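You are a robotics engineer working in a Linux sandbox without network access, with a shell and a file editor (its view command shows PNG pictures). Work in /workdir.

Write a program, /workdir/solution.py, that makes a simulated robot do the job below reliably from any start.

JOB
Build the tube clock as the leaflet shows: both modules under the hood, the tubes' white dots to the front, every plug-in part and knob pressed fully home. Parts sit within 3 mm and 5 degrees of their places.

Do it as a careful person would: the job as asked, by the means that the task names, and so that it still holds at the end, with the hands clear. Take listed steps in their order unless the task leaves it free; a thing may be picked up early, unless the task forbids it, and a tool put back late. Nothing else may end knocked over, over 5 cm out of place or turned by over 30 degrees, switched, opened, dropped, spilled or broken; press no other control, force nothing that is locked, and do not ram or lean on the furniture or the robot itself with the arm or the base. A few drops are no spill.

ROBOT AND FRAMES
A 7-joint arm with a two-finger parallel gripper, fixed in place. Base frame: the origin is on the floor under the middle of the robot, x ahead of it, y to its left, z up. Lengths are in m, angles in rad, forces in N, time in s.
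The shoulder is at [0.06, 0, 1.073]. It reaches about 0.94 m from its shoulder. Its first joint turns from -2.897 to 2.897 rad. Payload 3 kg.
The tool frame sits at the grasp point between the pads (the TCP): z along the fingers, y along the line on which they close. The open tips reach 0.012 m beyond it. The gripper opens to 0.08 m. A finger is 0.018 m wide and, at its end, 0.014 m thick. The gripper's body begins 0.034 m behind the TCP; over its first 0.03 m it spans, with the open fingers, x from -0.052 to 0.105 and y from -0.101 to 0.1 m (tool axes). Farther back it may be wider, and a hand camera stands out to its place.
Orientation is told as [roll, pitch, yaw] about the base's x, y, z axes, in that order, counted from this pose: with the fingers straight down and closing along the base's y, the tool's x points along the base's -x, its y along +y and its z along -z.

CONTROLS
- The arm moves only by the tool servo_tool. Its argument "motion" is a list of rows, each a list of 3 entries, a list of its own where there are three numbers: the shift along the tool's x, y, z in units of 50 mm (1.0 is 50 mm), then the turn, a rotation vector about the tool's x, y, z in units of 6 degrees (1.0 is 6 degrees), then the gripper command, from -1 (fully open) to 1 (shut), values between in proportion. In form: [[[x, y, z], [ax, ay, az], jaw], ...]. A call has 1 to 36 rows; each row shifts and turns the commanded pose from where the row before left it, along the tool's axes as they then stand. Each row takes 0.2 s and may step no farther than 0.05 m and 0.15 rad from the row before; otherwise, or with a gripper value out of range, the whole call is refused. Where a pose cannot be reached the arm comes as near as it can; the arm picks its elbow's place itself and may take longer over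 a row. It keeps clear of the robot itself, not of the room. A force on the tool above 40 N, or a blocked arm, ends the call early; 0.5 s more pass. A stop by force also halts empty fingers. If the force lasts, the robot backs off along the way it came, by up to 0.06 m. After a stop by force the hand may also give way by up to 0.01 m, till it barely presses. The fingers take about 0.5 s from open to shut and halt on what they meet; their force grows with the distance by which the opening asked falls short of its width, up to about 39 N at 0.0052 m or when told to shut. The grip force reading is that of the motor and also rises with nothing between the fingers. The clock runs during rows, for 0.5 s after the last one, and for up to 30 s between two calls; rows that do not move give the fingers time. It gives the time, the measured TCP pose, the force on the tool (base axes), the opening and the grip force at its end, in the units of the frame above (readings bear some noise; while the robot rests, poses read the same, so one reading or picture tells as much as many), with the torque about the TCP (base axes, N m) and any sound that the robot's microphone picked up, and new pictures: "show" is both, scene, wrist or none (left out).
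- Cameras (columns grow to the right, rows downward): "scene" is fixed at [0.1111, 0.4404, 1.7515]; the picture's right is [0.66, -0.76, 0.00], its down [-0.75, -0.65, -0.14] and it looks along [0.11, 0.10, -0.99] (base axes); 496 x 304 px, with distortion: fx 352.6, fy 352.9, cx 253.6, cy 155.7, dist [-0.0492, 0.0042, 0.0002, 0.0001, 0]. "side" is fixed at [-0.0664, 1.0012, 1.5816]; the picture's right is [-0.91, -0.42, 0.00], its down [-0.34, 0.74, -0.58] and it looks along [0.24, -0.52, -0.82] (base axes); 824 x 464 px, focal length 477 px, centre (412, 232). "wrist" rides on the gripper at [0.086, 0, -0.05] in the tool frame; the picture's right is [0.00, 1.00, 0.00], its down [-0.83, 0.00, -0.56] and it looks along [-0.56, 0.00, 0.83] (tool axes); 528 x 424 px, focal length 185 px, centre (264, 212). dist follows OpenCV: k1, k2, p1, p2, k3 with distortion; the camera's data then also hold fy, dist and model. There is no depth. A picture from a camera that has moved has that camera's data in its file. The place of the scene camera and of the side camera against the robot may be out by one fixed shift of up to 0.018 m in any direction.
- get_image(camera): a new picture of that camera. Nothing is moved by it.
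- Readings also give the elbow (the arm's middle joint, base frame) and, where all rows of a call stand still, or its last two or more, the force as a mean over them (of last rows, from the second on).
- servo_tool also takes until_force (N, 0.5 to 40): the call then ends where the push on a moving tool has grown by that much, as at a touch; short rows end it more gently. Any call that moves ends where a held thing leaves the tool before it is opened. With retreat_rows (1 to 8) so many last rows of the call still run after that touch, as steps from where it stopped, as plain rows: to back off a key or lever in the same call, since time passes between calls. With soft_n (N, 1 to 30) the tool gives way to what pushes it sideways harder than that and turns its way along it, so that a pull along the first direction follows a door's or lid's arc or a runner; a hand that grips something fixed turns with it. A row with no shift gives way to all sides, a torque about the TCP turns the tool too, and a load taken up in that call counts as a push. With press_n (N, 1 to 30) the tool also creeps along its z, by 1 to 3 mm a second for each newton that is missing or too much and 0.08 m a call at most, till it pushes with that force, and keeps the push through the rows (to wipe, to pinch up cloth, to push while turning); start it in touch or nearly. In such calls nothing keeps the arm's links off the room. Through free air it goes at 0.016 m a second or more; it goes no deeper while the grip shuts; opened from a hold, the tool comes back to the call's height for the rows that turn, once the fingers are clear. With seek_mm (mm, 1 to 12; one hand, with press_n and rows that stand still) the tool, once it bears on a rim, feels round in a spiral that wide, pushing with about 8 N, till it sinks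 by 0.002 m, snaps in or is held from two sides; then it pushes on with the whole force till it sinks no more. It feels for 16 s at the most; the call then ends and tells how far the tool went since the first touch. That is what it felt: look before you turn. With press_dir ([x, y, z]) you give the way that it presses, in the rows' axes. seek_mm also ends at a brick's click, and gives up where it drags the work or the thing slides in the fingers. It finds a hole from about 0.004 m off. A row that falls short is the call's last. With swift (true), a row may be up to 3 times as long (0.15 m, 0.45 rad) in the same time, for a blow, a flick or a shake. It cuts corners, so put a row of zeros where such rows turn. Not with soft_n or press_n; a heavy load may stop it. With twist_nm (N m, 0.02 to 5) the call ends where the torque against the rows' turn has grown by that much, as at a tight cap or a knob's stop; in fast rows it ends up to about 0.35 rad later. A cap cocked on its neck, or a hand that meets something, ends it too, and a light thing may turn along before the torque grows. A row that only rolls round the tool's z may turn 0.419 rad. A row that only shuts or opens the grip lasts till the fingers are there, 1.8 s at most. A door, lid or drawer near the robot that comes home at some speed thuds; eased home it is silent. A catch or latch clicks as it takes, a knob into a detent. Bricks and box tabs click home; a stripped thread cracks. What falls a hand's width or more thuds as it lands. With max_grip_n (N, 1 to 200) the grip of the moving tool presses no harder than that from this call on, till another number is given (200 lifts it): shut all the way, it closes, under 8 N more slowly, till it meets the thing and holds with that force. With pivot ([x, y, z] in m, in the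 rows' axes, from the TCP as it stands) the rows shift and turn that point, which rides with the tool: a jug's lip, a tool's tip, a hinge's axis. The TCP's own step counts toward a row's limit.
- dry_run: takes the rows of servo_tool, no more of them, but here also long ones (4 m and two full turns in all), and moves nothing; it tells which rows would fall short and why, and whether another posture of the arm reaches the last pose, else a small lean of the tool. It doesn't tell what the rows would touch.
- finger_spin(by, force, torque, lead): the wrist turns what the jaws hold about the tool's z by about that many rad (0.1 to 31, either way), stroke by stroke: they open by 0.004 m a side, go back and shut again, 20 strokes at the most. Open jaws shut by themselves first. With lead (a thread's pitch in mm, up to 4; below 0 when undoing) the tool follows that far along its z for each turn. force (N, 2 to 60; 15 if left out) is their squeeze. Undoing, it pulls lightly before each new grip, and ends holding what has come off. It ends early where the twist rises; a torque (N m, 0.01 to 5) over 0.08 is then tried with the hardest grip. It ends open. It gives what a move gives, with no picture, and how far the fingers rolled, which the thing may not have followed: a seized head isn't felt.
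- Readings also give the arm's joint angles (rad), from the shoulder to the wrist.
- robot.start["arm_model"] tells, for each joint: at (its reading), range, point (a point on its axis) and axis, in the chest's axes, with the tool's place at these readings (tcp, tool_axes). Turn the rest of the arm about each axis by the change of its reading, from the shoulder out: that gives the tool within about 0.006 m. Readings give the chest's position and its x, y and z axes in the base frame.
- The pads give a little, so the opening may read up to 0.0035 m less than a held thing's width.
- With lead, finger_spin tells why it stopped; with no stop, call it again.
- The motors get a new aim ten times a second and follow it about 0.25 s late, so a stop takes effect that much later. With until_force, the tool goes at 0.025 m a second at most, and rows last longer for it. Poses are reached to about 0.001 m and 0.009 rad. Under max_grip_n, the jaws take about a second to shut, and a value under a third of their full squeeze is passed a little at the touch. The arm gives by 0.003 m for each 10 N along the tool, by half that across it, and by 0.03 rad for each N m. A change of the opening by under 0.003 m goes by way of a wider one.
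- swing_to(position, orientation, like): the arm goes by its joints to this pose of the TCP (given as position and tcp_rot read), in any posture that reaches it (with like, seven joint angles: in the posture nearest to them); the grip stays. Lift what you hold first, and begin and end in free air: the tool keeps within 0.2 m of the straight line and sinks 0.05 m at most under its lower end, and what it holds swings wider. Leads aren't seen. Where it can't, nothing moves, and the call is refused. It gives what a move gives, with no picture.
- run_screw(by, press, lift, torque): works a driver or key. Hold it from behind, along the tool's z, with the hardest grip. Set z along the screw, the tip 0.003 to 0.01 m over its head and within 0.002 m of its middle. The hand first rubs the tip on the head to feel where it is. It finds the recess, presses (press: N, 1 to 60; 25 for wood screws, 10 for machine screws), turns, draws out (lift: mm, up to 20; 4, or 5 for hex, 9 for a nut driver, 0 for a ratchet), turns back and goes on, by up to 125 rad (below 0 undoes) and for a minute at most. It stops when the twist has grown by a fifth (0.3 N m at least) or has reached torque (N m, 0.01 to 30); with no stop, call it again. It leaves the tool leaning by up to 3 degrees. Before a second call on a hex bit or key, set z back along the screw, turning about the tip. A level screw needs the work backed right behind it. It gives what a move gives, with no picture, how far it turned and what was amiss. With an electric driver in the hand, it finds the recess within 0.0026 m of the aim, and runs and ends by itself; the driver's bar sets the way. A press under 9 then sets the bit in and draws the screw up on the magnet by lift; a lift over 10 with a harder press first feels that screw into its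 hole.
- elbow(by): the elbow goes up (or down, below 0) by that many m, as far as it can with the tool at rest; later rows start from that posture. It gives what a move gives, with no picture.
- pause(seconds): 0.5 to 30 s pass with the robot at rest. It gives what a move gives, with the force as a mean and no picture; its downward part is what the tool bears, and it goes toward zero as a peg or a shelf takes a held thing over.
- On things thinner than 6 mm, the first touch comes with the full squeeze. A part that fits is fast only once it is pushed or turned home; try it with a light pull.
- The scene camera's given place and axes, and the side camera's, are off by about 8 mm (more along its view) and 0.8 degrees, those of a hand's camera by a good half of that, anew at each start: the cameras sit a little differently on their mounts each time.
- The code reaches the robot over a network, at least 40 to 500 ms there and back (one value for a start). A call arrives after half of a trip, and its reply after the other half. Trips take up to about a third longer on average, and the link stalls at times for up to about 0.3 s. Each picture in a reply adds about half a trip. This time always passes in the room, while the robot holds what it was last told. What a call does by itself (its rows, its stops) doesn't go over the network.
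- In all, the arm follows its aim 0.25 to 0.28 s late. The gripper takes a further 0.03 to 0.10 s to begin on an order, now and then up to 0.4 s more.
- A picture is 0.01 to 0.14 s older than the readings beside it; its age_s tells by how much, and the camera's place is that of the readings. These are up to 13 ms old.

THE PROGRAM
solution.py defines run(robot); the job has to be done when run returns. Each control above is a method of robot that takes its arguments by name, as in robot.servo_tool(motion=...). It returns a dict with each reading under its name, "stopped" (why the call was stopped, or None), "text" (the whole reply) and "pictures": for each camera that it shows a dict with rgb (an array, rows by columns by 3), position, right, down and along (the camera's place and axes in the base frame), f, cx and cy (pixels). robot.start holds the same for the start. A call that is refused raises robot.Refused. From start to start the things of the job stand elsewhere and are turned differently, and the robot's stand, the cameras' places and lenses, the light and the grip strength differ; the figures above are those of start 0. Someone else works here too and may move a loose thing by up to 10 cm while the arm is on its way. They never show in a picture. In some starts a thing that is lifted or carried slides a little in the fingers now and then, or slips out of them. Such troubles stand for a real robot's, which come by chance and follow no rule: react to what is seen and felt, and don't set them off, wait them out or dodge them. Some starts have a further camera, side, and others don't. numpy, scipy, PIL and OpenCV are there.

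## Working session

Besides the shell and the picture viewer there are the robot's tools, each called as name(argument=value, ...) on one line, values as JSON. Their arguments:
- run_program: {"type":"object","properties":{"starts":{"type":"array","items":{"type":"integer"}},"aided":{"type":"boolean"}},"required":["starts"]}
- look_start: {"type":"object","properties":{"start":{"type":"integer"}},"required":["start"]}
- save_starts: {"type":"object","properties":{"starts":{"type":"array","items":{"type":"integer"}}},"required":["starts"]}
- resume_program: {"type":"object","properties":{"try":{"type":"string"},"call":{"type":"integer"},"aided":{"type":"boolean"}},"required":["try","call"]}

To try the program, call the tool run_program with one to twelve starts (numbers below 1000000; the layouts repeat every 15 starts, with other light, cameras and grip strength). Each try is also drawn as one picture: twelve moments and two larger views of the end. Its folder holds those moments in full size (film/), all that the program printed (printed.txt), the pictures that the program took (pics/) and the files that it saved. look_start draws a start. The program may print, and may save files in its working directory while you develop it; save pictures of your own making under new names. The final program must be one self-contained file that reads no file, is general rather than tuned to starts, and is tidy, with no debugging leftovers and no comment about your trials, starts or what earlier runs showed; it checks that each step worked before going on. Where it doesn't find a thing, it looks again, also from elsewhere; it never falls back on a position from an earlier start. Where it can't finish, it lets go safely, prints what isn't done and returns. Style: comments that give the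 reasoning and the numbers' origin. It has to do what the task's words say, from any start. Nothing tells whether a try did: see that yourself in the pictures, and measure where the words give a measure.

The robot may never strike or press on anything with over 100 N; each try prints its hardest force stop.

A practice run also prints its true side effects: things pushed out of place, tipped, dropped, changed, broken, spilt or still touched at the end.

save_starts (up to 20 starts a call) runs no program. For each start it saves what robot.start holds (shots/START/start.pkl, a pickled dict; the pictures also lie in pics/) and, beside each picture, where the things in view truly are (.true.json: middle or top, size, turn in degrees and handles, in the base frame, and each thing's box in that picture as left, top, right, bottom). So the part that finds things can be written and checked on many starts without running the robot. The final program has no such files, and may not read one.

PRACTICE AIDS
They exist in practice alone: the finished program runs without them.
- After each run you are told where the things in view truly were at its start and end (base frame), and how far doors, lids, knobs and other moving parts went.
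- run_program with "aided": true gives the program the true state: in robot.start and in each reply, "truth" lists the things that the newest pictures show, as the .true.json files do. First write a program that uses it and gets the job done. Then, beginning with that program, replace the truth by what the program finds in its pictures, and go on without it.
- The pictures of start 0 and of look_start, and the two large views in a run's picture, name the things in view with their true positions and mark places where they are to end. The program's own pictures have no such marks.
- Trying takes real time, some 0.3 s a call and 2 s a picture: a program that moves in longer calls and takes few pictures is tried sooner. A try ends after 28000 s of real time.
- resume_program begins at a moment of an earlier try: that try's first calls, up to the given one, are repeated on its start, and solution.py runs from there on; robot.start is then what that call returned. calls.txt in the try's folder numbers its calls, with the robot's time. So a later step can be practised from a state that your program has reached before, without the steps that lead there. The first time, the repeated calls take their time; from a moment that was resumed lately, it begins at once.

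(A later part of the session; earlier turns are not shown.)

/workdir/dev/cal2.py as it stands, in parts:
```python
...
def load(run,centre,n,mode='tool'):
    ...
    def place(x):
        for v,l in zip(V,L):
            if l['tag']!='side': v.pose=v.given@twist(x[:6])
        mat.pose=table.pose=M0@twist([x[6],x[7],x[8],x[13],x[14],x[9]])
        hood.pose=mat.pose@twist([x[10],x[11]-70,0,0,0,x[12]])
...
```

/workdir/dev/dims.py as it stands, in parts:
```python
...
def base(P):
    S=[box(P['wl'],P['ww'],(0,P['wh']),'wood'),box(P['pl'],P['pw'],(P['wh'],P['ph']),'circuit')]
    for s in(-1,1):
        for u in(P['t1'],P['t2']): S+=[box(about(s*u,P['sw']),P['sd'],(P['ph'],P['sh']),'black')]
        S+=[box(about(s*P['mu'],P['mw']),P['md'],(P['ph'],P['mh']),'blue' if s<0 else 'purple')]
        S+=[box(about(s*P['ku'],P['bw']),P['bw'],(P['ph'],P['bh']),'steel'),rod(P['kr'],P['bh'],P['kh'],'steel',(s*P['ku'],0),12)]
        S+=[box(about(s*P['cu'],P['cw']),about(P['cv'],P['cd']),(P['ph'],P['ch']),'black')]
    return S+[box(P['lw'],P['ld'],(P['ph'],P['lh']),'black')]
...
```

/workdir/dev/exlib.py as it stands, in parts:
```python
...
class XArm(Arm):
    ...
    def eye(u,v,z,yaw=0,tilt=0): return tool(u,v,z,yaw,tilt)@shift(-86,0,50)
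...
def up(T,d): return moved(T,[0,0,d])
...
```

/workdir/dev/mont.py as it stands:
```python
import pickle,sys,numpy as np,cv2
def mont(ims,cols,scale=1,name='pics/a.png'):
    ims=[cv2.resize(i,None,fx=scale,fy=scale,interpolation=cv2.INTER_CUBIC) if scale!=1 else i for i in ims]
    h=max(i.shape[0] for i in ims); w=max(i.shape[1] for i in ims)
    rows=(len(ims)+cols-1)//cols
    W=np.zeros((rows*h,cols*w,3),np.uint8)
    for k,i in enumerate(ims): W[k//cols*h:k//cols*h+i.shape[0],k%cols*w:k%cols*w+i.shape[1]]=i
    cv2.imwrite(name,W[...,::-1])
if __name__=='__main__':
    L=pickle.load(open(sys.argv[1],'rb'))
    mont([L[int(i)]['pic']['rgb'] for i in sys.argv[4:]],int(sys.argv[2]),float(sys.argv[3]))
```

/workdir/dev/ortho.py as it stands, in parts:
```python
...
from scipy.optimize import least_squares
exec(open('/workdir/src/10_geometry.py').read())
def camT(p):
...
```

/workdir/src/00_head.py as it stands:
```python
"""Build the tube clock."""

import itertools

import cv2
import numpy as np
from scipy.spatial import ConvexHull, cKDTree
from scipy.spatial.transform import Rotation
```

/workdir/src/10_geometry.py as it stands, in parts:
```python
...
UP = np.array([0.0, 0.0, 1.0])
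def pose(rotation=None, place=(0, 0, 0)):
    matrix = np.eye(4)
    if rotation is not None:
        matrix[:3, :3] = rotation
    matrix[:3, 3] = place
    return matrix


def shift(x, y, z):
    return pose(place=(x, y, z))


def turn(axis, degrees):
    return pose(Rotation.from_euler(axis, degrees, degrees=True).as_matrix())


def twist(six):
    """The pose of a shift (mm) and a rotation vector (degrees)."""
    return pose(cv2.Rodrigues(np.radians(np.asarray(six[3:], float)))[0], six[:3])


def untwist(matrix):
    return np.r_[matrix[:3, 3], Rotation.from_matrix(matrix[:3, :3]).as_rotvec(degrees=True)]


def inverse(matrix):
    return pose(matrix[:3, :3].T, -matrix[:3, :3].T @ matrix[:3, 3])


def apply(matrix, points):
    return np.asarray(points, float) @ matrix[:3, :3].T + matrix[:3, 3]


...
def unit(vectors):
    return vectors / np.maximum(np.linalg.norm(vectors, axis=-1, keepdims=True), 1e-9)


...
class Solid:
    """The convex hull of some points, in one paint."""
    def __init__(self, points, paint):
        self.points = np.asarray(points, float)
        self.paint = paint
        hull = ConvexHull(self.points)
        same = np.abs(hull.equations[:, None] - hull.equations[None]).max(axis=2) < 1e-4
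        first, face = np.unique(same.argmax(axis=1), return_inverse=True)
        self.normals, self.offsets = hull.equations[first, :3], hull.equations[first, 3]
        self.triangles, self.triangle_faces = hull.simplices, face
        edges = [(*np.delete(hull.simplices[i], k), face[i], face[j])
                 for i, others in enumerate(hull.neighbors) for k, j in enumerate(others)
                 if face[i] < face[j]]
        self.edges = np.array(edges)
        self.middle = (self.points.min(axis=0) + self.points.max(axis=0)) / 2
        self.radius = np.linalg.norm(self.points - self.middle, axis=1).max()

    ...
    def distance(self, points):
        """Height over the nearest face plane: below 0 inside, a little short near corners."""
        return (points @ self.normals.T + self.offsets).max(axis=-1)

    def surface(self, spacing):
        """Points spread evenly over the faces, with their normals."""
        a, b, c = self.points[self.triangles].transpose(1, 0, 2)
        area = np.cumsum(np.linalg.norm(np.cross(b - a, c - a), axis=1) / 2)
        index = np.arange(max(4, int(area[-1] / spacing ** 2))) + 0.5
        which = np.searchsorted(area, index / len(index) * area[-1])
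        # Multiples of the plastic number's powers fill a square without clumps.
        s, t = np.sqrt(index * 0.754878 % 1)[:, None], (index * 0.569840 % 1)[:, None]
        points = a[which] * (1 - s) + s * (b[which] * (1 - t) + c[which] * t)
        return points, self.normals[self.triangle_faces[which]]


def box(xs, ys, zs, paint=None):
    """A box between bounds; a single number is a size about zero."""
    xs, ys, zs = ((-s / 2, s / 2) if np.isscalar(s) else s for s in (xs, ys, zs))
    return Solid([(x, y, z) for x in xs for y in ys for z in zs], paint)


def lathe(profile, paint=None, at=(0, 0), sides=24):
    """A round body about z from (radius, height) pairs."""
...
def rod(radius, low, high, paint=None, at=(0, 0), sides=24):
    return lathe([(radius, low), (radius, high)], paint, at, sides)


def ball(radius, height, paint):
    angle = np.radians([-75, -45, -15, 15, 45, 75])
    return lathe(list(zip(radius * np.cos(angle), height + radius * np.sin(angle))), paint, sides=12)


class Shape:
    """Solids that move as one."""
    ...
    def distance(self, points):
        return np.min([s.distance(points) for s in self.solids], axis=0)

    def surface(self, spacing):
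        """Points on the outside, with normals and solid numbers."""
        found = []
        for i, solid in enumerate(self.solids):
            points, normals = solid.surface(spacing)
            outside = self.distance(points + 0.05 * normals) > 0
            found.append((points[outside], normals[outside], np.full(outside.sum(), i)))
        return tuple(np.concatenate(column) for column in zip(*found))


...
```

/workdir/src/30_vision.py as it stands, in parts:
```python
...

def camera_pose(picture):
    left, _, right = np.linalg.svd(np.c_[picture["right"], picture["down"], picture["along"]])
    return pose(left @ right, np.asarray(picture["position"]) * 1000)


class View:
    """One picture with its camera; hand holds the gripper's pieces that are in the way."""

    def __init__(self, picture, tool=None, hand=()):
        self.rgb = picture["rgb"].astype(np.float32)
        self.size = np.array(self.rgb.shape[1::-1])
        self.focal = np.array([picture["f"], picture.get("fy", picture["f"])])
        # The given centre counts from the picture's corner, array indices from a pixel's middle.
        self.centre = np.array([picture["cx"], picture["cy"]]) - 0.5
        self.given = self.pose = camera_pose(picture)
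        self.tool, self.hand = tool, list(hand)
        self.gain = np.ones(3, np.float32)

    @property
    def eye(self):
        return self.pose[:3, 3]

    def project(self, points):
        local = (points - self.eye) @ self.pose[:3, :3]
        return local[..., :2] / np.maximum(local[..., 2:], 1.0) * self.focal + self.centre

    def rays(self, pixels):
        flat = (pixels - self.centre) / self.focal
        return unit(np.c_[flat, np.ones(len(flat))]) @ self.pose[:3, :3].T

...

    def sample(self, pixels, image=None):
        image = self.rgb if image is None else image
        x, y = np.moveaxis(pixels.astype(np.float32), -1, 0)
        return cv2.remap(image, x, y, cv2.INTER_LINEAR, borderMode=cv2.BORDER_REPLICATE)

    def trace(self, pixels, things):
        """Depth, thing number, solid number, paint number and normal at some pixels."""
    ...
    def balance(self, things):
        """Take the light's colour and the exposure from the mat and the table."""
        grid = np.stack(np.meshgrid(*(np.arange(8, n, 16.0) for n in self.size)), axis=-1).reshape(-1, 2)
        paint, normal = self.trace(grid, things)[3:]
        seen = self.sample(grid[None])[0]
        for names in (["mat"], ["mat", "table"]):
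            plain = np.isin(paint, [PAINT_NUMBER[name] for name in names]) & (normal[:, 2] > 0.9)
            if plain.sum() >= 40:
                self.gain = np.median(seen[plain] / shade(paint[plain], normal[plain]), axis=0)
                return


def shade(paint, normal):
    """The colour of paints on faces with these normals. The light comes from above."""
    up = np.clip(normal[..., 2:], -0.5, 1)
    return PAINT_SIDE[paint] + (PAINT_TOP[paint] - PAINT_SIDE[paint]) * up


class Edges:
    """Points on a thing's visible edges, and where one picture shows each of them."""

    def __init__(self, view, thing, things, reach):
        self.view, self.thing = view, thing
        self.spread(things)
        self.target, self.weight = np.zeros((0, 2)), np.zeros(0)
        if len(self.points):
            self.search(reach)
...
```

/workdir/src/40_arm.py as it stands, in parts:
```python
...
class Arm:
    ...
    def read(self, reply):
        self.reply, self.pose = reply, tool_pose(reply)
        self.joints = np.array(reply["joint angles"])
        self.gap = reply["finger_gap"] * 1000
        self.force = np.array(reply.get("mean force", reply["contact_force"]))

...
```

```bash
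cd /workdir && mkdir -p dev/old && cp src/20_models.py dev/old/20_models_v0.py && cat > src/20_models.py <<'EOF'

# ---------------------------------------------------------------------------
# The kit: sizes and colours of its pieces. x is to the right, y to the back.
# A plug-in part counts from the middle of its peg's end.
# ---------------------------------------------------------------------------

# Colours (sRGB) of faces that look up, and of those that look sideways.
PAINTS = {
    "mat": ((99, 125, 143), (77, 60, 37)),
    "table": ((82, 100, 85), (130, 95, 46)),
    "wood": ((121, 82, 63), (60, 42, 32)),
    "circuit": ((38, 100, 57), (27, 65, 37)),
    "black": ((53, 50, 50), (26, 26, 26)),
    "hole": ((27, 28, 26), (27, 28, 26)),
    "steel": ((209, 195, 180), (105, 105, 97)),
    "cream": ((247, 230, 198), (148, 140, 120)),
    "paper": ((235, 225, 210), (165, 160, 150)),
    "blue": ((60, 100, 184), (27, 55, 120)),
    "purple": ((137, 65, 170), (71, 30, 101)),
    "yellow": ((225, 190, 74), (165, 135, 41)),
    "white": ((242, 228, 216), (165, 160, 152)),
    "brass": ((214, 160, 51), (77, 65, 14)),
    "brown": ((82, 65, 63), (50, 36, 33)),
    "anode": ((71, 68, 64), (53, 52, 48)),
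    "mica": ((192, 182, 158), (121, 115, 101)),
    "orange": ((236, 125, 74), (181, 85, 46)),
}
PAINT_NUMBER = {name: number for number, name in enumerate(PAINTS)}
PAINT_TOP, PAINT_SIDE = np.array(list(PAINTS.values()), np.float32).transpose(1, 0, 2)


class Kind:
    """What a piece looks like; unseen adds solids, such as glass, that only take up room.

    A broad piece is too large to be covered with points, so corners are tested against it instead.
    """

    def __init__(self, name, looks, unseen=(), broad=False):
        self.name, self.broad = name, broad
        self.looks, self.body = Shape(*looks), Shape(*looks, *unseen)
        self.paints = np.array([PAINT_NUMBER.get(solid.paint, -1) for solid in looks])

    @functools.cached_property
    def dots(self):
        """Points on the body, closer together on its edges, to test for collisions."""
        spacing = 15 if self.broad else 4
        return np.vstack([self.body.surface(spacing)[0], self.body.seams(spacing * 0.75)])

    @functools.lru_cache
    def skin(self, count):
        """About so many points on what is seen: places, normals, paint numbers and areas."""
        area = sum(solid.area for solid in self.looks.solids)
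        points, normals, solids, areas = self.looks.surface(np.sqrt(area / count))
        painted = self.paints[solids] >= 0
        return points[painted], normals[painted], self.paints[solids][painted], areas[painted]


class Part(Kind):
    """A piece that is picked up.

    mark is the middle of its most telling colour. pinches lists where the pads may hold it:
    middle, direction of closing, width, and a cost for the less good ones. It slides by stroke
    into its place. fold is the turn after which it looks and fits the same: 0 for any turn.
    """

    def __init__(self, name, looks, mark, pinches, stroke, fold=360, unseen=()):
        super().__init__(name, looks, unseen)
        self.mark_paint, self.mark = PAINT_NUMBER[mark[0]], np.array(mark[1], float)
        self.pinches, self.stroke, self.fold = pinches, stroke, fold
        self.hull = Solid(self.body.points, None)
        # A slender part falls over unless it is set down quite upright.
        size = np.ptp(self.body.points, axis=0)
        self.slender = size[2] > 2 * size[0]


class Thing:
    def __init__(self, kind, place):
        self.kind, self.pose = kind, place

    @property
    def middle(self):
        return apply(self.pose, self.kind.body.middle)


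def block(at, size, heights, paint):
    return box(*((a - s / 2, a + s / 2) for a, s in zip(at, size)), heights, paint)


def peg(back, front, depth):
    """Pegs are 8 mm long; those that fit only one way round are wider at the back."""
    return Solid([(side * width / 2, y, z) for width, y in ((back, depth / 2), (front, -depth / 2))
                  for side in (-1, 1) for z in (0, 8)], "black")


def all_round(middle, width, cost):
    """Pinches across a round body, every 15 degrees."""
    return [(middle, (np.cos(a), np.sin(a), 0), width, cost) for a in np.radians(np.arange(0, 180, 15))]


ALONG_X, ALONG_Y, ALONG_Z = np.eye(3)
TUBE_SOCKETS, MODULE_SOCKETS, SHAFTS = (-72, 72, -34, 34), {"blue": -112, "purple": 112}, (-144, 144)
MODULE_HOLDERS = {"blue": (225, -85), "purple": (-225, -85)}

TABLE = Kind("table", [box(1400, (-170, 600), (-30, -10), "table")], broad=True)
MAT = Kind("mat", [box(720, 300, (-10, 0), "mat")], broad=True)
HOLDERS = Kind("holders", [block((x, 70), (19.6, 11.6), (0, 10), "black") for x in (-300, -230, 230, 300)]
               + [block(at, (21, 11.6), (0, 10), "black") for at in MODULE_HOLDERS.values()]
               + [block((-230, -6), (10, 8), (0, 10), "black")])
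LEAFLET = Kind("leaflet", [box(420, 193, (0, 3), "paper"),
                           Solid([(x, y + t, z) for x in (-210, 210) for t in (0, 4)
                                  for y, z in ((-96.5, 3), (52, 264))], "paper")], broad=True)
BASE = Kind("base", [box(344, 90, (2, 22), "wood"), box(306, 46, (22, 24.2), "circuit"),
                     box(10, 8, (24, 54.5), "black")]
            + [block((x, 0), (19, 11), (24, 54.5), "black") for x in TUBE_SOCKETS]
            + [block((x, 0), (21, 11), (24, 33), paint) for paint, x in MODULE_SOCKETS.items()]
            + [block((x, 13.5), (18, 7), (24, 27), "black") for x in (-53, 53)]
            + [block((x, 0), (12, 12), (24, 31), "steel") for x in SHAFTS]
            + [rod(3, 31, 66, "steel", (x, 0), 12) for x in SHAFTS])

HOOD = Part("hood",
            [box(320, 58, (0, 32), "cream"), box(11, 9.5, (31, 32.02), "hole")]
            + [block((x, 0), (19.6, 11.6), (31, 32.02), "hole") for x in TUBE_SOCKETS]
            + [rod(3.7, 31, 32.02, "hole", (x, 0), 12) for x in SHAFTS],
            mark=("cream", (0, 0, 32)), stroke=14, fold=180,
            pinches=[((x, 0, 24), ALONG_Y, 58, abs(x) / 10) for x in (0, -20, 20, -45, 45)])
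BOARD_PINCHES = [((0, 0, 11), ALONG_X, 26, 8), ((0, 0, 11), ALONG_Y, 36, 10)]
STRIPE = box(24.7, (-17, -13), (10, 11.2), "white")
BLUE = Part("blue module",
            [peg(16, 12, 6), box(26, 36, (8, 11), "blue"), STRIPE,
             box(24.7, (-6.7, 16.7), (11, 21), "blue"), box(11.5, (-6.8, 16.8), (11, 21.1), "yellow")],
            mark=("blue", (0, 3, 14)), stroke=8,
            pinches=[((0, 5, 16), ALONG_Y, 24, 0), ((0, 5, 16), ALONG_X, 25, 1)] + BOARD_PINCHES)
PURPLE = Part("purple module",
              [peg(16, 12, 6), box(26, 36, (8, 11), "purple"), STRIPE,
               rod(12.5, 11, 19, "purple", (0, 4)), rod(10, 19, 20, "white", (0, 4))],
              mark=("purple", (0, 2, 12)), stroke=8,
              pinches=all_round((0, 4, 15.5), 25, 0) + BOARD_PINCHES)
TUBE = Part("number tube",
            [peg(14.4, 10, 6), lathe([(12, 8), (12, 17.6), (10.3, 19)], "brown"),
             box(4, (-12.3, -11), (11.4, 15.8), "white"), rod(7.8, 27, 55.7, "anode"), rod(8.1, 55.7, 56.3, "mica")],
            unseen=[lathe([(10, 19), (10, 59), (7.5, 65), (2, 68)])], mark=("anode", (0, 0, 41)), stroke=8,
            pinches=all_round((0, 0, 45), 20, 0) + all_round((0, 0, 52), 20, 1) + all_round((0, 0, 34), 20, 2)
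            + [((0, 0, 34), ALONG_Z, 68, 15)])
LAMP = Part("colon lamp",
            [peg(6, 6, 4), lathe([(8, 8), (8, 17.5), (6.5, 19)], "brown"),
             ball(3, 33.6, "orange"), ball(3, 46.9, "orange")],
            unseen=[lathe([(6.5, 19), (6.5, 53), (4.5, 57), (1, 58)])], mark=("brown", (0, 0, 13)), stroke=8, fold=180,
            pinches=all_round((0, 0, 42), 13, 0) + all_round((0, 0, 48), 13, 1) + all_round((0, 0, 32), 13, 2)
            + [((0, 0, 29), ALONG_Z, 58, 15)])
KNOB = Part("knob", [rod(10.3, 0, 16, "brass"), rod(3, -0.02, 1, "hole", sides=12)],
            mark=("brass", (0, 0, 8)), stroke=10, fold=0, pinches=all_round((0, 0, 8), 21, 0))
KIT = {BLUE: 1, PURPLE: 1, KNOB: 2, TUBE: 4, LAMP: 1}

# The leaflet's steps in order: each kind of part with its places on the base.
STEPS = [(BLUE, [shift(MODULE_SOCKETS["blue"], 0, 25)]), (PURPLE, [shift(MODULE_SOCKETS["purple"], 0, 25)]),
         (HOOD, [shift(0, 0, 22)]), (LAMP, [shift(0, 0, 46)]),
         (TUBE, [shift(x, 0, 46) for x in TUBE_SOCKETS]), (KNOB, [shift(x, 0, 56) for x in SHAFTS])]
HOLDER_OF = {BLUE: shift(*MODULE_HOLDERS["blue"], 2), PURPLE: shift(*MODULE_HOLDERS["purple"], 2)}

# The hand in the tool's frame. Behind the fingers all is 3 mm larger than the gripper's given spans.
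FINGER = Kind("finger", [Solid([(x, y, z) for z, half, thick in ((12, 9, 15), (-36, 10.5, 27))
                                for x in (-half, half) for y in (0, thick)], None)])
PALM = Kind("palm", [box(70, 208, (-110, -31))],
            unseen=[box((-55, 108), 52, (-75, -31)), rod(62, -270, -100, sides=12)])


def hand(tool, gap):
    return [Thing(PALM, tool)] + [Thing(FINGER, tool @ turn("z", side) @ shift(0, gap / 2, 0)) for side in (0, 180)]
EOF
python3 - <<'EOF'
import re
p='/workdir/src/10_geometry.py'; s=open(p).read()
s=s.replace('''        self.triangles, self.triangle_faces = hull.simplices, face
''','''        self.triangles, self.triangle_faces, self.area = hull.simplices, face, hull.area
''')
s=s.replace('''        index = np.arange(max(4, int(area[-1] / spacing ** 2))) + 0.5''','''        index = np.arange(max(12, int(self.area / spacing ** 2))) + 0.5''')
s=s.replace('''        """Points on the outside, with normals and solid numbers."""
        found = []
        for i, solid in enumerate(self.solids):
            points, normals = solid.surface(spacing)
            outside = self.distance(points + 0.05 * normals) > 0
            found.append((points[outside], normals[outside], np.full(outside.sum(), i)))
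        return tuple(np.concatenate(column) for column in zip(*found))
''','''        """Points on the outside, with their normals, solid numbers and areas."""
        found = []
        for i, solid in enumerate(self.solids):
            points, normals = solid.surface(spacing)
            outside = self.distance(points + 0.05 * normals) > 0
            count = outside.sum()
            found.append((points[outside], normals[outside], np.full(count, i), np.full(count, solid.area / len(points))))
        return tuple(np.concatenate(column) for column in zip(*found))

    def seams(self, spacing):
        """Points along the sharp edges."""
        sharp = (self.sides[:, 0] * self.sides[:, 1]).sum(axis=1) < 0.8
        return np.vstack([np.linspace(a, b, int(np.linalg.norm(b - a) / spacing) + 2) for a, b in self.ends[sharp]])
''')
s=s.replace('''def turn(axis, degrees):
    return pose(Rotation.from_euler(axis, degrees, degrees=True).as_matrix())
''','''def turn(axis, degrees):
    return twist([0, 0, 0] + [degrees * (axis == name) for name in "xyz"])
''')
open(p,'w').write(s)
p='/workdir/src/00_head.py'; s=open(p).read()
s=s.replace('import itertools','import functools\nimport itertools'); open(p,'w').write(s)
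EOF
python3 -c "
import sys,time; sys.path.insert(0,'dev'); t=time.time()
from core import *
print(time.time()-t)
for k in (BASE,HOOD,HOLDERS,LEAFLET,BLUE,PURPLE,TUBE,LAMP,KNOB): print(k.name,len(k.dots),len(k.skin(200)[0]))
print(time.time()-t)"
```

```text
1.0620582103729248
base 7866 253
hood 4856 227
holders 938 198
leaflet 2381 198
blue module 616 107
purple module 673 122
number tube 863 176
colon lamp 442 190
knob 255 196
1.2042837142944336
```

```bash
cd /workdir && python3 - <<'EOF'
p='/workdir/src/30_vision.py'; s=open(p).read()
a=s.index('class View:'); b=s.index('    @property\n    def eye')
s=s[:a]+'''class View:
    """One picture with its camera; hand holds the gripper's pieces that are in the way."""

    def __init__(self, picture, tool=None, hand=()):
        self.focal = np.array([picture["f"], picture.get("fy", picture["f"])])
        # The given centre counts from the picture's corner, array indices from a pixel's middle.
        self.centre = np.array([picture["cx"], picture["cy"]]) - 0.5
        self.lens = np.array([[self.focal[0], 0, self.centre[0]], [0, self.focal[1], self.centre[1]], [0, 0, 1]])
        self.rgb = picture["rgb"].astype(np.float32)
        if "dist" in picture:
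            self.rgb = cv2.undistort(self.rgb, self.lens, np.array(picture["dist"], float))
        self.size = np.array(self.rgb.shape[1::-1])
        self.pose = camera_pose(picture)
        self.tool, self.hand = tool, list(hand)
        self.gain = np.full(3, 0.85, np.float32)

'''+s[b:]
s=s.replace('''    def sample(self, pixels, image=None):
        image = self.rgb if image is None else image
        x, y = np.moveaxis(pixels.astype(np.float32), -1, 0)
        return cv2.remap(image, x, y,''','''    def grid(self, step):
        return np.stack(np.meshgrid(*(np.arange(step / 2 - 0.5, n, step) for n in self.size)), axis=-1)

    def sample(self, pixels):
        x, y = np.moveaxis(pixels.astype(np.float32), -1, 0)
        return cv2.remap(self.rgb, x, y,''')
s=s.replace('''        grid = np.stack(np.meshgrid(*(np.arange(8, n, 16.0) for n in self.size)), axis=-1).reshape(-1, 2)
''','''        grid = self.grid(12).reshape(-1, 2)
''')
s=s.replace('''class Edges:''','''class Evidence:
    """For each pixel of a view: how much better a paint explains it than the known things do."""

    def __init__(self, view, things, leeway=1.0):
        self.view, self.leeway = view, leeway
        grid = view.grid(2)
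        depth, _, _, paint, normal = view.trace(grid.reshape(-1, 2), things)

        def full(values):
            image = values.reshape(*grid.shape[:2], -1).astype(np.float32)
            return cv2.resize(image, None, fx=2, fy=2)[:view.size[1], :view.size[0]]

        self.depth = full(np.minimum(depth, 5000))
        self.seen = self.tone(cv2.GaussianBlur(view.rgb, (0, 0), 0.6))
        # Shadows darken what is known by much more than anything brightens it.
        odd = self.mismatch(self.tone(full(shade(paint, normal)) * view.gain), 0.6, 0.25)
        self.odd = np.where(full(paint < 0) > 0, 0.5, odd)
        self.free = np.ones_like(self.odd)
        self.fits = {}

    def tone(self, colour):
        """Logarithms make light a sum; the offset keeps grain in dark colours from counting much."""
        return np.log(np.minimum(colour, 255) + 20 * self.view.gain).astype(np.float32)

    def mismatch(self, expected, darker, brighter):
        """0 for the expected colour, near 1 for one that is off in hue or by more than the light's leeway."""
        change = self.seen - expected
        light = change.mean(axis=2)
        hue = ((change - light[..., None]) ** 2).sum(axis=2) / (0.13 * self.leeway) ** 2
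        return 1 - np.exp(-hue - (light / np.where(light < 0, darker, brighter) / self.leeway) ** 4)

    def favour(self, paint):
        if paint not in self.fits:
            shades = self.tone(np.linspace(PAINT_SIDE[paint], PAINT_TOP[paint], 2) * self.view.gain)
            self.fits[paint] = np.min([self.mismatch(tone, 0.45, 0.45) for tone in shades], axis=0)
        # A pixel that is not the background's speaks for a part even where its paint is off.
        return (self.odd * 1.15 - 0.15 - self.fits[paint] * 0.85) * self.free

    def explain(self, thing):
        """Keep the pixels of a thing that has been found from speaking for another."""
        outline = cv2.convexHull(np.round(self.view.project(apply(thing.pose, thing.kind.body.points))).astype(np.int32))
        cv2.fillConvexPoly(self.free, outline, 0)

    def locate(self, scaled):
        """Pixel numbers of points given as column, row and 1, times depth; and whether they are in sight."""
        depth = np.maximum(scaled[2], 1)
        x, y = scaled[0] / depth, scaled[1] / depth
        width, height = self.view.size
        inside = (x > 0) & (x < width - 1) & (y > 0) & (y < height - 1) & (depth > 20)
        index = np.where(inside, np.rint(y) * width + np.rint(x), 0).astype(np.int32)
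        stretch = 1 + ((x - self.view.centre[0]) ** 2 + (y - self.view.centre[1]) ** 2) / self.view.focal[0] ** 2
        return index, inside & (depth * np.sqrt(stretch) < self.depth.ravel()[index] + 4)

    @property
    def projection(self):
        return self.view.lens @ inverse(self.view.pose)[:3]


class Scorer:
    """Rates poses of one kind of thing by the colours that its surface would cover in the pictures."""

    def __init__(self, kind, evidences, count=200):
        points, self.normals, paints, self.areas = kind.skin(count)
        self.kind, self.evidences = kind, evidences
        self.points = np.c_[points, np.ones(len(points))].T.astype(np.float32)
        self.heights = (points * self.normals).sum(axis=1)
        used, self.layer = np.unique(paints, return_inverse=True)
        self.favours = [np.array([evidence.favour(paint).ravel() for paint in used]) for evidence in evidences]

    def rate(self, poses):
        """For each pose, the area (mm2) that speaks for it less that against it, and the area in sight."""
        merit, sight = np.zeros((2, len(poses)))
        for evidence, favour in zip(self.evidences, self.favours):
            eye = np.einsum("nij,ni->nj", poses[:, :3, :3], evidence.view.eye - poses[:, :3, 3])
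            facing = (eye @ self.normals.T - self.heights) / np.linalg.norm(eye, axis=1)[:, None]
            index, seen = evidence.locate((evidence.projection @ poses).astype(np.float32).swapaxes(0, 1) @ self.points)
            area = np.maximum(facing, 0) * self.areas * seen
            merit += (area * favour[self.layer, index]).sum(axis=1)
            sight += area.sum(axis=1)
        return merit, sight

    def quality(self, place):
        """Near 1 where the thing is, near -1 where it is not, near 0 out of sight."""
        merit, sight = self.rate(place[None])
        return merit[0] / (sight[0] + 50)

    def climb(self, poses, spread, rounds=7, keep=24, brood=14):
        """The best pose: the best guesses are kept and varied, less in each round.

        spread gives the first variation as shifts (mm) and turns (degrees) along the base's axes.
        """
        middle = self.kind.body.middle
        for scale in np.geomspace(1, 0.12, rounds):
            poses = poses[np.argsort(-self.rate(poses)[0])[:keep]]
            young = np.repeat(poses, brood, axis=0)
            change = RANDOM.normal(size=(len(young), 6)) * spread * scale
            # Half of the variations keep the lean, since most things rest on a flat face.
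            change[::2, 3:5] = 0
            centres = young[:, :3, :3] @ middle + young[:, :3, 3] + change[:, :3]
            turns = Rotation.from_rotvec(change[:, 3:], degrees=True).as_matrix() @ young[:, :3, :3]
            poses = np.concatenate([poses, poses_at(turns, middle, centres)])
        return poses[self.rate(poses)[0].argmax()]


def poses_at(rotations, point, places):
    """Poses with these rotations that bring a point of the thing to these places."""
    poses = np.tile(np.eye(4), (len(rotations), 1, 1))
    poses[:, :3, :3], poses[:, :3, 3] = rotations, places - rotations @ point
    return poses


def yaws(degrees):
    return Rotation.from_rotvec(np.outer(degrees, UP), degrees=True).as_matrix()


def resting(kind, count):
    """Random orientations of a part: a third upright, a third on a face of its hull, a third anyhow."""
    hull, third = kind.hull, count // 3
    normals = hull.surface(1.5)[1]
    down = np.vstack([np.tile(-UP, (third, 1)), normals[RANDOM.integers(len(normals), size=third)],
                      unit(RANDOM.normal(size=(count - 2 * third, 3)))])
    axis = unit(np.cross(down, -UP) + [1e-6, 0, 0])
    tipped = Rotation.from_rotvec(axis * np.arccos(np.clip(-down[:, 2:], -1, 1))).as_matrix()
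    return yaws(RANDOM.uniform(0, 360, count)) @ tipped


class Edges:''')
s=s.replace('''def camera_pose(picture):''','''RANDOM = np.random.default_rng(0)


def camera_pose(picture):''')
open(p,'w').write(s)
EOF
cat > src/50_bench.py <<'EOF'

# ---------------------------------------------------------------------------
# The bench: where everything is believed to be
# ---------------------------------------------------------------------------

# The mat with a border of table about it, as it shows from afar.
MAT_ON_TABLE = Kind("mat on table", [box(720, 300, (-1, 0), "mat"), box(840, (150, 210), (-11, -10), "table")]
                    + [block((x, 0), (60, 300), (-11, -10), "table") for x in (-390, 390)])


def find_mat(views, shoulder, near=None):
    """The mat's pose with its front towards the robot, and how well it fits."""
    scorer = Scorer(MAT_ON_TABLE, [Evidence(view, [], leeway=1.5) for view in views], 1200)
    count = 6000
    bearing, reach = RANDOM.uniform(-180, 180, count), RANDOM.uniform(300, 900, count)
    places = shoulder + yaws(bearing)[:, :, 0] * reach[:, None] + np.outer(RANDOM.uniform(-550, -150, count), UP)
    guesses = poses_at(yaws(bearing - 90 + RANDOM.uniform(-60, 60, count)), np.zeros(3), places)
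    best = scorer.climb(guesses, [50, 50, 40, 0, 0, 10], rounds=12)
    return best, scorer.quality(best)
EOF
cat > dev/t.py <<'EOF'
from core import *
import os
for n in sorted(map(int,os.listdir('shots')))[:int(sys.argv[1])]:
    s=pickle.load(open(f'shots/{n}/start.pkl','rb'))
    h=[t for f in glob.glob(f'shots/{n}/pics/*.true.json') for t in json.load(open(f))['things'] if 'hood' in t['name']][0]
    M=pose(place=(h['centre'][0]*1000,h['centre'][1]*1000,750))@turn('z',-45)@shift(0,70,0)
    out=[]
    for names in (('scene','wrist','side'),('scene','wrist'),('scene',)):
        t=time.time(); V=[View(s['pictures'][k]) for k in names]
        P,q=find_mat(V,np.array([60,0,1073.])); e=untwist(inverse(M)@P)
        out.append(f"{e[[0,1,2,5]].round(0)} q{q:.2f} {time.time()-t:.1f}s")
    print(n,' | '.join(out))
EOF
python3 dev/t.py 30
```

```text
0 [-335.   74. -223.  126.] q0.18 6.3s | [-562.  217. -289.   78.] q0.21 3.7s | [ 387.  175. -364.  -96.] q0.22 1.8s
1 [-378.  236. -308.   84.] q0.19 5.4s | [-413.  250. -394.   92.] q0.19 3.1s | [-458.  232. -510.   94.] q0.23 1.4s
2 [ 405.   41. -193.  -67.] q0.15 5.4s | [ 416.   62. -333.  -79.] q0.19 3.4s | [ 293.  236. -463.  -86.] q0.20 1.7s
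3 [ 2. -6. 16. -1.] q0.17 5.1s | [-415.  110. -416.  106.] q0.21 3.5s | [-399.  102. -448.   86.] q0.20 1.9s
4 [16. 17.  7. -0.] q0.16 5.3s | [ 3. 11. 21. -1.] q0.15 3.0s | [32. 14. 24. -3.] q0.18 1.3s
5 [ -0. -21.  21.   0.] q0.13 5.6s | [ -5. -25.  24.  -0.] q0.13 3.4s | [  8. -18.  -3.  -1.] q0.14 1.4s
6 [10. -3.  1. -1.] q0.19 4.6s | [ 15. -17.  18.  -1.] q0.19 2.9s | [  3. -18.  18.  -1.] q0.22 1.2s
7 [ 6. 21. 14. -0.] q0.16 4.1s | [-525.  240. -479.   96.] q0.23 2.2s | [-460.  217. -584.   79.] q0.25 1.0s
8 [ -4. -35.  32.  -1.] q0.18 3.5s | [-476.  206. -460.   98.] q0.21 2.7s | [-16. -34.  22.  -1.] q0.20 1.5s
9 [-321.  119. -124.  115.] q0.18 3.9s | [-494.  241. -299.   73.] q0.19 2.5s | [-582.  239. -428.   85.] q0.23 1.2s
10 [ 3. 16. 16.  0.] q0.18 3.6s | [13. 20. 16. -2.] q0.19 2.3s | [ 6. 14. 25. -1.] q0.22 1.2s
11 [-10.  16.  15.  -0.] q0.18 3.2s | [-439.  288. -329.   96.] q0.21 2.4s | [-10.  16.  18.  -1.] q0.22 1.2s
12 [-7. 19. 31. -0.] q0.18 4.0s | [ 568.  152. -427.  -91.] q0.20 2.6s | [-297.  153. -506.  104.] q0.25 1.4s
13 [-544.  211. -236.   86.] q0.20 4.4s | [-510.  128. -449.  119.] q0.18 2.4s | [-19. -13.  78.  -3.] q0.20 1.3s
14 [-1. -2. 18. -1.] q0.18 5.3s | [ 467.  -16. -386.  -69.] q0.21 2.5s | [-498.  140. -471.   95.] q0.25 1.2s
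15 [-334.  174.  -90.  112.] q0.19 3.4s | [ 433.  333. -427.  -88.] q0.17 2.2s | [-501.  219. -432.  101.] q0.24 1.1s
16 [-275.  131. -246.  121.] q0.19 4.9s | [-437.  316. -401.   86.] q0.23 3.4s | [ 3. 10. 49. -2.] q0.19 1.7s
19 [ -4. -16.  29.  -1.] q0.18 6.1s | [ -8. -16.  33.  -1.] q0.19 3.6s | [-430.  200. -530.   90.] q0.26 1.8s
23 [-38.  11.  10.   1.] q0.18 5.6s | [-20.  11.  24.  -1.] q0.19 3.9s | [-44.  10.  19.   1.] q0.22 1.9s
30 [ 504.  130. -417.  -90.] q0.14 5.5s | [ 494.   75. -403.  -90.] q0.19 3.7s | [-457.  298. -213.   78.] q0.20 1.7s
34 [8. 7. 4. 0.] q0.19 4.6s | [ 482.  132. -471.  -91.] q0.22 3.1s | [-23.  12.  39.   1.] q0.21 1.5s
1004 [ 7. -2. 11. -1.] q0.15 5.3s | [ 435.  -37. -378.  -67.] q0.22 3.4s | [-550.  144. -464.   90.] q0.19 1.5s
1013 [ 6. 11.  2. -0.] q0.17 5.3s | [-367.  181. -336.  131.] q0.17 3.5s | [ 369.   30. -480.  -91.] q0.23 2.2s
50008 [ 3. -0. 16. -1.] q0.17 5.3s | [ 4. 16.  8. -0.] q0.18 3.6s | [-4. 15. 16. -1.] q0.18 1.9s
77777 [-314.   96. -171.  138.] q0.15 5.0s | [-565.  263. -394.  115.] q0.17 3.3s | [ 248.  235. -434.  -92.] q0.19 1.6s
123456 [ 528.   86. -318.  -98.] q0.17 5.1s | [ 447.  112. -289.  -90.] q0.20 3.3s | [-389.   64. -454.   97.] q0.24 2.3s
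999999 [ 9.  4. -0. -2.] q0.20 6.2s | [ 524.  190. -481.  -88.] q0.24 3.9s | [-17. -15.  49.  -0.] q0.24 1.5s
```

```bash
cd /workdir && cat > dev/t.py <<'EOF'
from core import *
import os
ims=[];R=[]
for n in sorted(map(int,os.listdir('shots'))):
    s=pickle.load(open(f'shots/{n}/start.pkl','rb'))
    h=[t for f in glob.glob(f'shots/{n}/pics/*.true.json') for t in json.load(open(f))['things'] if 'hood' in t['name']][0]
    M=pose(place=(h['centre'][0]*1000,h['centre'][1]*1000,750))@turn('z',-45)@shift(0,70,0)
    for k,p in s['pictures'].items():
        v=View(p); tone=np.log(cv2.GaussianBlur(v.rgb,(0,0),1.5)+10); b=tone[...,2]-tone[...,1]; g=tone[...,1]-tone[...,0]
        grid=v.grid(1).reshape(-1,2); paint=v.trace(grid,[Thing(TABLE,M),Thing(MAT,M),Thing(HOOD,M@shift(0,-70,0)),Thing(BASE,M@shift(0,60,0))])[3].reshape(b.shape)
        b0=np.percentile(b,35); m=paint==0
        R.append([np.percentile(b[m],70)-b0,np.median(b[paint==1])-b0,np.percentile(b[paint<0],80)-b0,m.mean()])
        if n in(5,13,999999): ims.append(cv2.resize(np.dstack([np.clip((b-b0)*600,0,255).astype('u1')]*3),(330,210),interpolation=cv2.INTER_AREA))
print(np.percentile(R,[0,10,50,90,100],axis=0))
mont(ims,3)
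EOF
python3 dev/t.py
```

```text
[[ 0.13 -0.04  0.02  0.05]
 [ 0.14 -0.03  0.03  0.07]
 [ 0.16 -0.01  0.04  0.11]
 [ 0.17  0.    0.06  0.14]
 [ 0.18  0.01  0.07  0.2 ]]
```

View /workdir/pics/a.png

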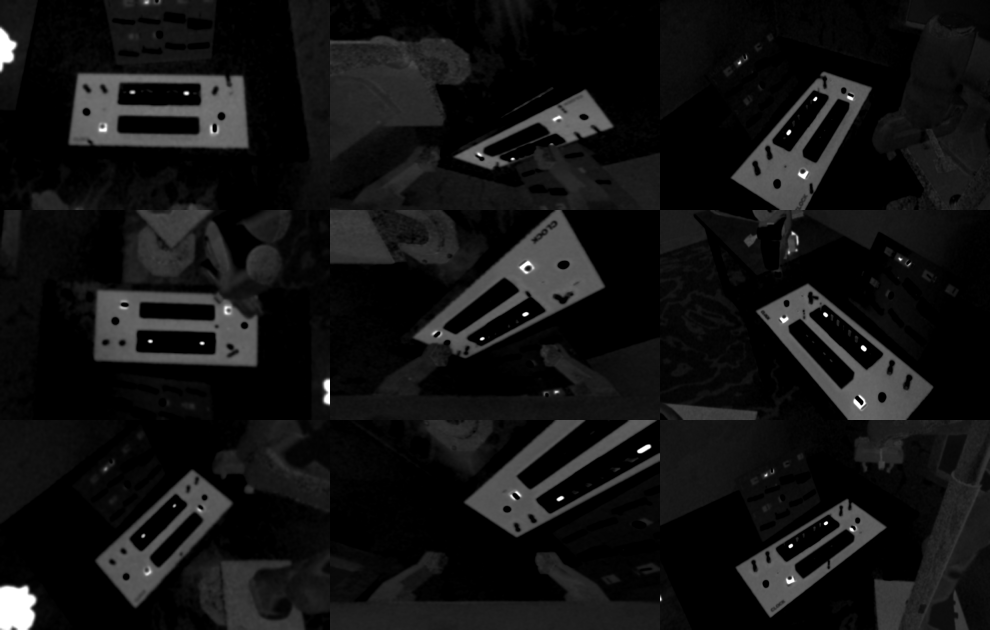

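```bash
cd /workdir && cat > dev/t.py <<'EOF'
from core import *
mont([pickle.load(open(f'shots/{n}/start.pkl','rb'))['pictures']['scene']['rgb'] for n in list(range(15))+[123456]],4,.6)
EOF
python3 dev/t.py
```

```text
(no output)
```

View /workdir/pics/a.png

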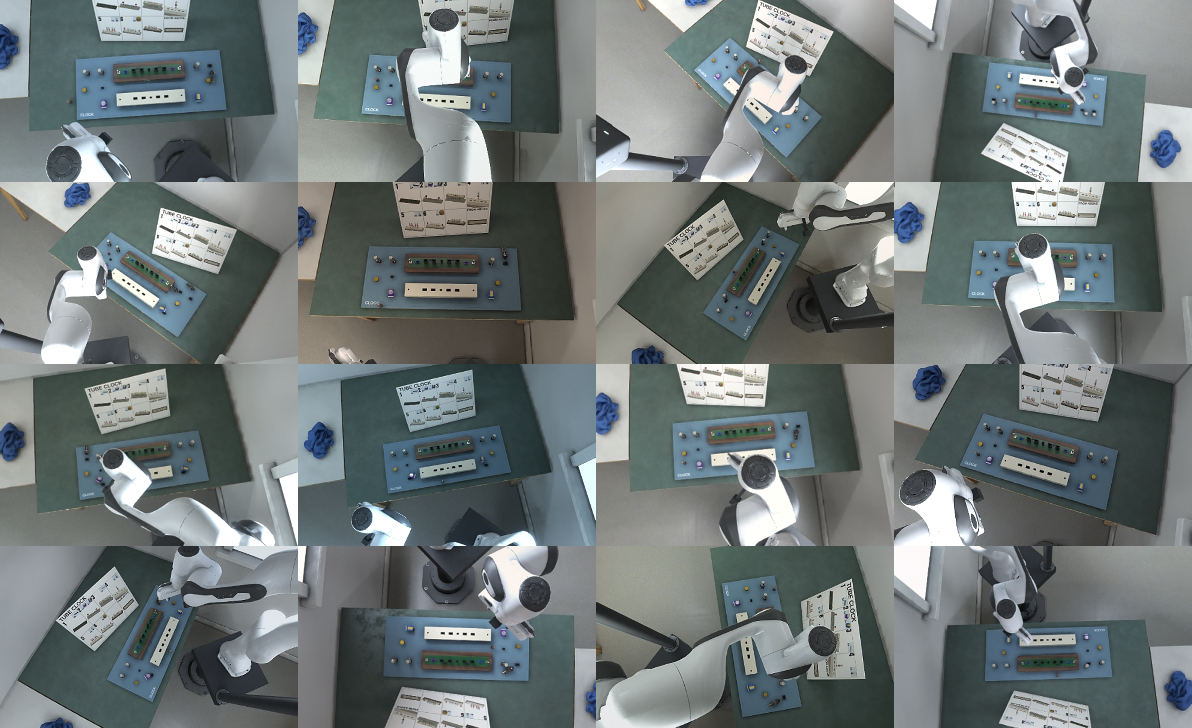

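```bash
cd /workdir && cat > src/50_bench.py <<'EOF'

# ---------------------------------------------------------------------------
# The bench: where everything is believed to be
# ---------------------------------------------------------------------------

# The mat with a border of table about it, as it shows from afar.
MAT_ON_TABLE = Kind("mat on table", [box(720, 300, (-1, 0), "mat"), box(840, (150, 210), (-11, -10), "table"),
                                     box(840, (-175, -150), (-11, -10), "table")]
                    + [block((x, 0), (60, 300), (-11, -10), "table") for x in (-390, 390)])


class Blueness(Evidence):
    """Evidence for the mat while the light's colour is not known yet."""

    def favour(self, paint):
        blue = self.seen[..., 2] - self.seen[..., 1]
        # The mat's paint is about 15 % bluer than the greens and greys that fill most of a picture.
        like = np.exp(-((blue - np.percentile(blue, 35) - 0.15) / 0.07) ** 4)
        # The border has half the mat's area, so an even tint scores nothing.
        return like if paint == PAINT_NUMBER["mat"] else -2 * like


def find_mat(views, shoulder):
    """The mat's pose with its front towards the robot, and how well it fits."""
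    scorer = Scorer(MAT_ON_TABLE, [Blueness(view, []) for view in views], 1000)
    count = 4000
    bearing, reach = RANDOM.uniform(-180, 180, count), RANDOM.uniform(300, 900, count)
    places = shoulder + yaws(bearing)[:, :, 0] * reach[:, None] + np.outer(RANDOM.uniform(-550, -150, count), UP)
    guesses = poses_at(yaws(bearing - 90 + RANDOM.uniform(-60, 60, count)), np.zeros(3), places)
    best = scorer.climb(guesses, [50, 50, 40, 0, 0, 10], rounds=12)
    return best, scorer.quality(best)
EOF
sed -i 's/def __init__(self, view, things, leeway=1.0):/def __init__(self, view, things):/; s/self.view, self.leeway = view, leeway/self.view = view/; s/(0.13 \* self.leeway) \*\* 2/0.13 ** 2/; s| / self.leeway) \*\* 4|) ** 4|' src/30_vision.py
cat > dev/t.py <<'EOF'
from core import *
import os
for n in sorted(map(int,os.listdir('shots')))[:int(sys.argv[1])]:
    s=pickle.load(open(f'shots/{n}/start.pkl','rb'))
    h=[t for f in glob.glob(f'shots/{n}/pics/*.true.json') for t in json.load(open(f))['things'] if 'hood' in t['name']][0]
    M=pose(place=(h['centre'][0]*1000,h['centre'][1]*1000,750))@turn('z',-45)@shift(0,70,0)
    out=[]
    for names in (('scene','wrist','side'),('scene','wrist')):
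        t=time.time(); V=[View(s['pictures'][k]) for k in names]
        P,q=find_mat(V,np.array([60,0,1073.])); e=untwist(inverse(M)@P)
        out.append(f"{e[[0,1,2,5]].round(0)} q{q:.2f} {time.time()-t:.1f}s")
    print(n,' | '.join(out))
EOF
export OMP_NUM_THREADS=1; python3 dev/t.py 30
```

```text
0 [ 0. 10. 18. -0.] q0.41 2.8s | [-4.  6. 19.  1.] q0.41 2.2s
1 [-2.  6. 14. -0.] q0.38 2.5s | [-0.  6. 14. -1.] q0.36 1.9s
2 [11.  6.  2. -1.] q0.37 3.3s | [29.  1. 35. -0.] q0.36 2.1s
3 [ 2. -8. 13.  0.] q0.40 2.9s | [ 1. -1. 16. -0.] q0.40 2.1s
4 [26.  8.  1.  0.] q0.36 3.1s | [22. 10.  0. -1.] q0.32 2.3s
5 [ 13. -18.  20.  -0.] q0.40 3.4s | [ 12. -23.  20.  -1.] q0.40 2.3s
6 [  8. -15.  19.  -1.] q0.39 3.2s | [ 11. -13.  17.   1.] q0.41 2.0s
7 [ 9.  6. 18. -0.] q0.36 3.0s | [15. -0. 22.  1.] q0.35 2.2s
8 [ -9. -33.  26.  -1.] q0.35 3.3s | [-24. -37.  43.  -0.] q0.35 1.8s
9 [ 9. -8.  8. -0.] q0.38 3.1s | [ 18. -14.  13.   0.] q0.38 1.9s
10 [ 6. 10. 12. -1.] q0.40 2.8s | [ 4.  7. 17. -1.] q0.40 2.0s
11 [-4. 15.  6.  1.] q0.38 3.2s | [-4. 11.  7. -0.] q0.37 2.0s
12 [-3. 10. 25.  0.] q0.39 3.1s | [ 0.  7. 20. -1.] q0.39 2.0s
13 [  5. -16.  13.   1.] q0.37 2.6s | [ 5. -9. 23. -1.] q0.39 2.3s
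14 [ 1. -5. 24. -0.] q0.37 3.1s | [-0. -2. 27. -1.] q0.38 2.2s
15 [-0.  6. 13. -1.] q0.37 2.6s | [ 1.  4. 10. -1.] q0.36 1.4s
16 [-1. 11. 14.  0.] q0.32 2.7s | [-403.  280. -371.   92.] q0.32 1.5s
19 [ 7. -1. 10. -1.] q0.38 2.6s | [ 21. -12.  26.  -1.] q0.39 2.1s
23 [-29.   2.  16.  -0.] q0.37 3.2s | [-22.   7.  21.   1.] q0.39 2.6s
30 [-11. -11.  26.   1.] q0.39 3.3s | [ 504.  104. -433.  -91.] q0.40 2.1s
34 [ 5.  0.  8. -0.] q0.40 2.9s | [-6.  6. 19.  1.] q0.42 1.7s
1004 [  8. -15.  12.  -0.] q0.34 3.2s | [ 240.    2. -243.   27.] q0.29 2.1s
1013 [21.  5.  7. -1.] q0.38 3.2s | [25.  2. 12. -0.] q0.36 2.3s
50008 [ 6.  2. 16. -0.] q0.36 3.5s | [-3.  2. 21. -0.] q0.37 2.3s
77777 [-15.  -6.  16.   0.] q0.40 2.7s | [-11.  -7.  16.   0.] q0.40 2.0s
123456 [10.  3.  6. -1.] q0.38 3.1s | [15. 11.  5.  0.] q0.38 1.9s
999999 [ 5. -6. 12. -0.] q0.40 3.1s | [ 5. -4. 10. -1.] q0.42 2.4s
```

```bash
cd /workdir && cat > dev/t.py <<'EOF'
from core import *
ims=[]
for n in (16,30,1004):
    s=pickle.load(open(f'shots/{n}/start.pkl','rb'))
    for k in ('scene','wrist'):
        v=View(s['pictures'][k]); f=Blueness(v,[]).favour(0)
        ims+=[cv2.resize(i,(270,180),interpolation=cv2.INTER_AREA) for i in (v.rgb.astype('u1'),np.dstack([(f*255).astype('u1')]*3))]
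mont(ims,4)
EOF
python3 dev/t.py
```

```text
(no output)
```

View /workdir/pics/a.png

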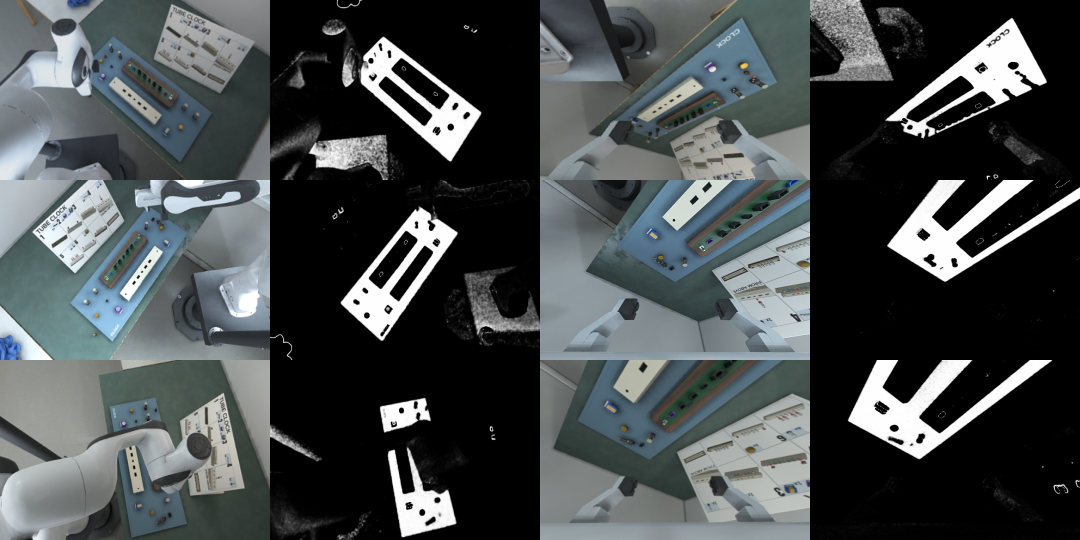

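```bash
cd /workdir && python3 - <<'EOF'
p='/workdir/src/50_bench.py'; s=open(p).read()
a=s.index('def find_mat')
s=s[:a]+'''def find_mat(views, shoulder):
    """The mat's pose with its front towards the robot, and how well it fits."""
    evidences = [Blueness(view, []) for view in views]
    scorer, found = Scorer(MAT_ON_TABLE, evidences, 600), []
    for evidence in evidences * 2:
        # Guesses lie on the rays of mat-like pixels, at the heights of a work table.
        pixels = np.argwhere(evidence.favour(PAINT_NUMBER["mat"]) > 0.9)[:, ::-1]
        if len(pixels):
            count, eye = 1000, evidence.view.eye
            rays = evidence.view.rays(RANDOM.choice(pixels, count))
            places = eye + rays * ((RANDOM.uniform(600, 900, count) - eye[2]) / np.minimum(rays[:, 2], -0.1))[:, None]
            places[:, :2] += RANDOM.normal(0, 100, (count, 2))
            guesses = poses_at(yaws(RANDOM.uniform(0, 360, count)), np.zeros(3), places)
            found.append(scorer.climb(guesses, [50, 50, 30, 0, 0, 10], rounds=10, brood=8))
    if not found:
        return None, 0
    best = found[scorer.rate(np.array(found))[0].argmax()]
    if best[:3, 1] @ (best[:3, 3] - shoulder) < 0:
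        best = best @ turn("z", 180)
    return best, scorer.quality(best)
'''
s=s.replace('''MAT_ON_TABLE = Kind("mat on table", [box(720, 300, (-1, 0), "mat"), box(840, (150, 210), (-11, -10), "table"),
                                     box(840, (-175, -150), (-11, -10), "table")]
                    + [block((x, 0), (60, 300), (-11, -10), "table") for x in (-390, 390)])''','''MAT_ON_TABLE = Kind("mat on table", [box(720, 300, (-1, 0), "mat"), box(820, 400, (-2, -1), "table")])''')
open(p,'w').write(s)
EOF
cat > dev/t.py <<'EOF'
from core import *
import os
E=[]
for n in sorted(map(int,os.listdir('shots')))[:int(sys.argv[1])]:
    s=pickle.load(open(f'shots/{n}/start.pkl','rb'))
    h=[t for f in glob.glob(f'shots/{n}/pics/*.true.json') for t in json.load(open(f))['things'] if 'hood' in t['name']][0]
    M=pose(place=(h['centre'][0]*1000,h['centre'][1]*1000,750))@turn('z',-45)@shift(0,70,0)
    for names in (('scene','wrist','side'),('scene','wrist'),('scene','wrist')):
        t=time.time(); V=[View(s['pictures'][k]) for k in names]
        P,q=find_mat(V,np.array([60,0,1073.])); e=untwist(inverse(M)@P)
        E.append([*e[[0,1,2,5]],q,time.time()-t])
        if np.abs(e).max()>45: print(n,names,E[-1])
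print(np.percentile(E,[0,10,50,90,100],axis=0))
EOF
export OMP_NUM_THREADS=1; python3 dev/t.py 30
```

```text
23 ('scene', 'wrist') [np.float64(-45.01334349936968), np.float64(7.539204301313134), np.float64(2.67023155619529), np.float64(0.534686244818374), np.float64(0.4111420664427405), 1.138737678527832]
1004 ('scene', 'wrist') [np.float64(179.48889123190023), np.float64(-57.561492122746756), np.float64(-128.74937546333467), np.float64(20.491504409395617), np.float64(0.22398675182800212), 1.6281235218048096]
[[ -45.01  -57.56 -128.75   -1.95    0.22    1.06]
 [ -22.14  -21.22   -2.65   -1.19    0.32    1.24]
 [   4.98    2.93    7.12   -0.45    0.37    1.55]
 [  19.57   12.61   20.34    0.56    0.43    3.25]
 [ 179.49   16.19   29.09   20.49    0.45    3.49]]
```

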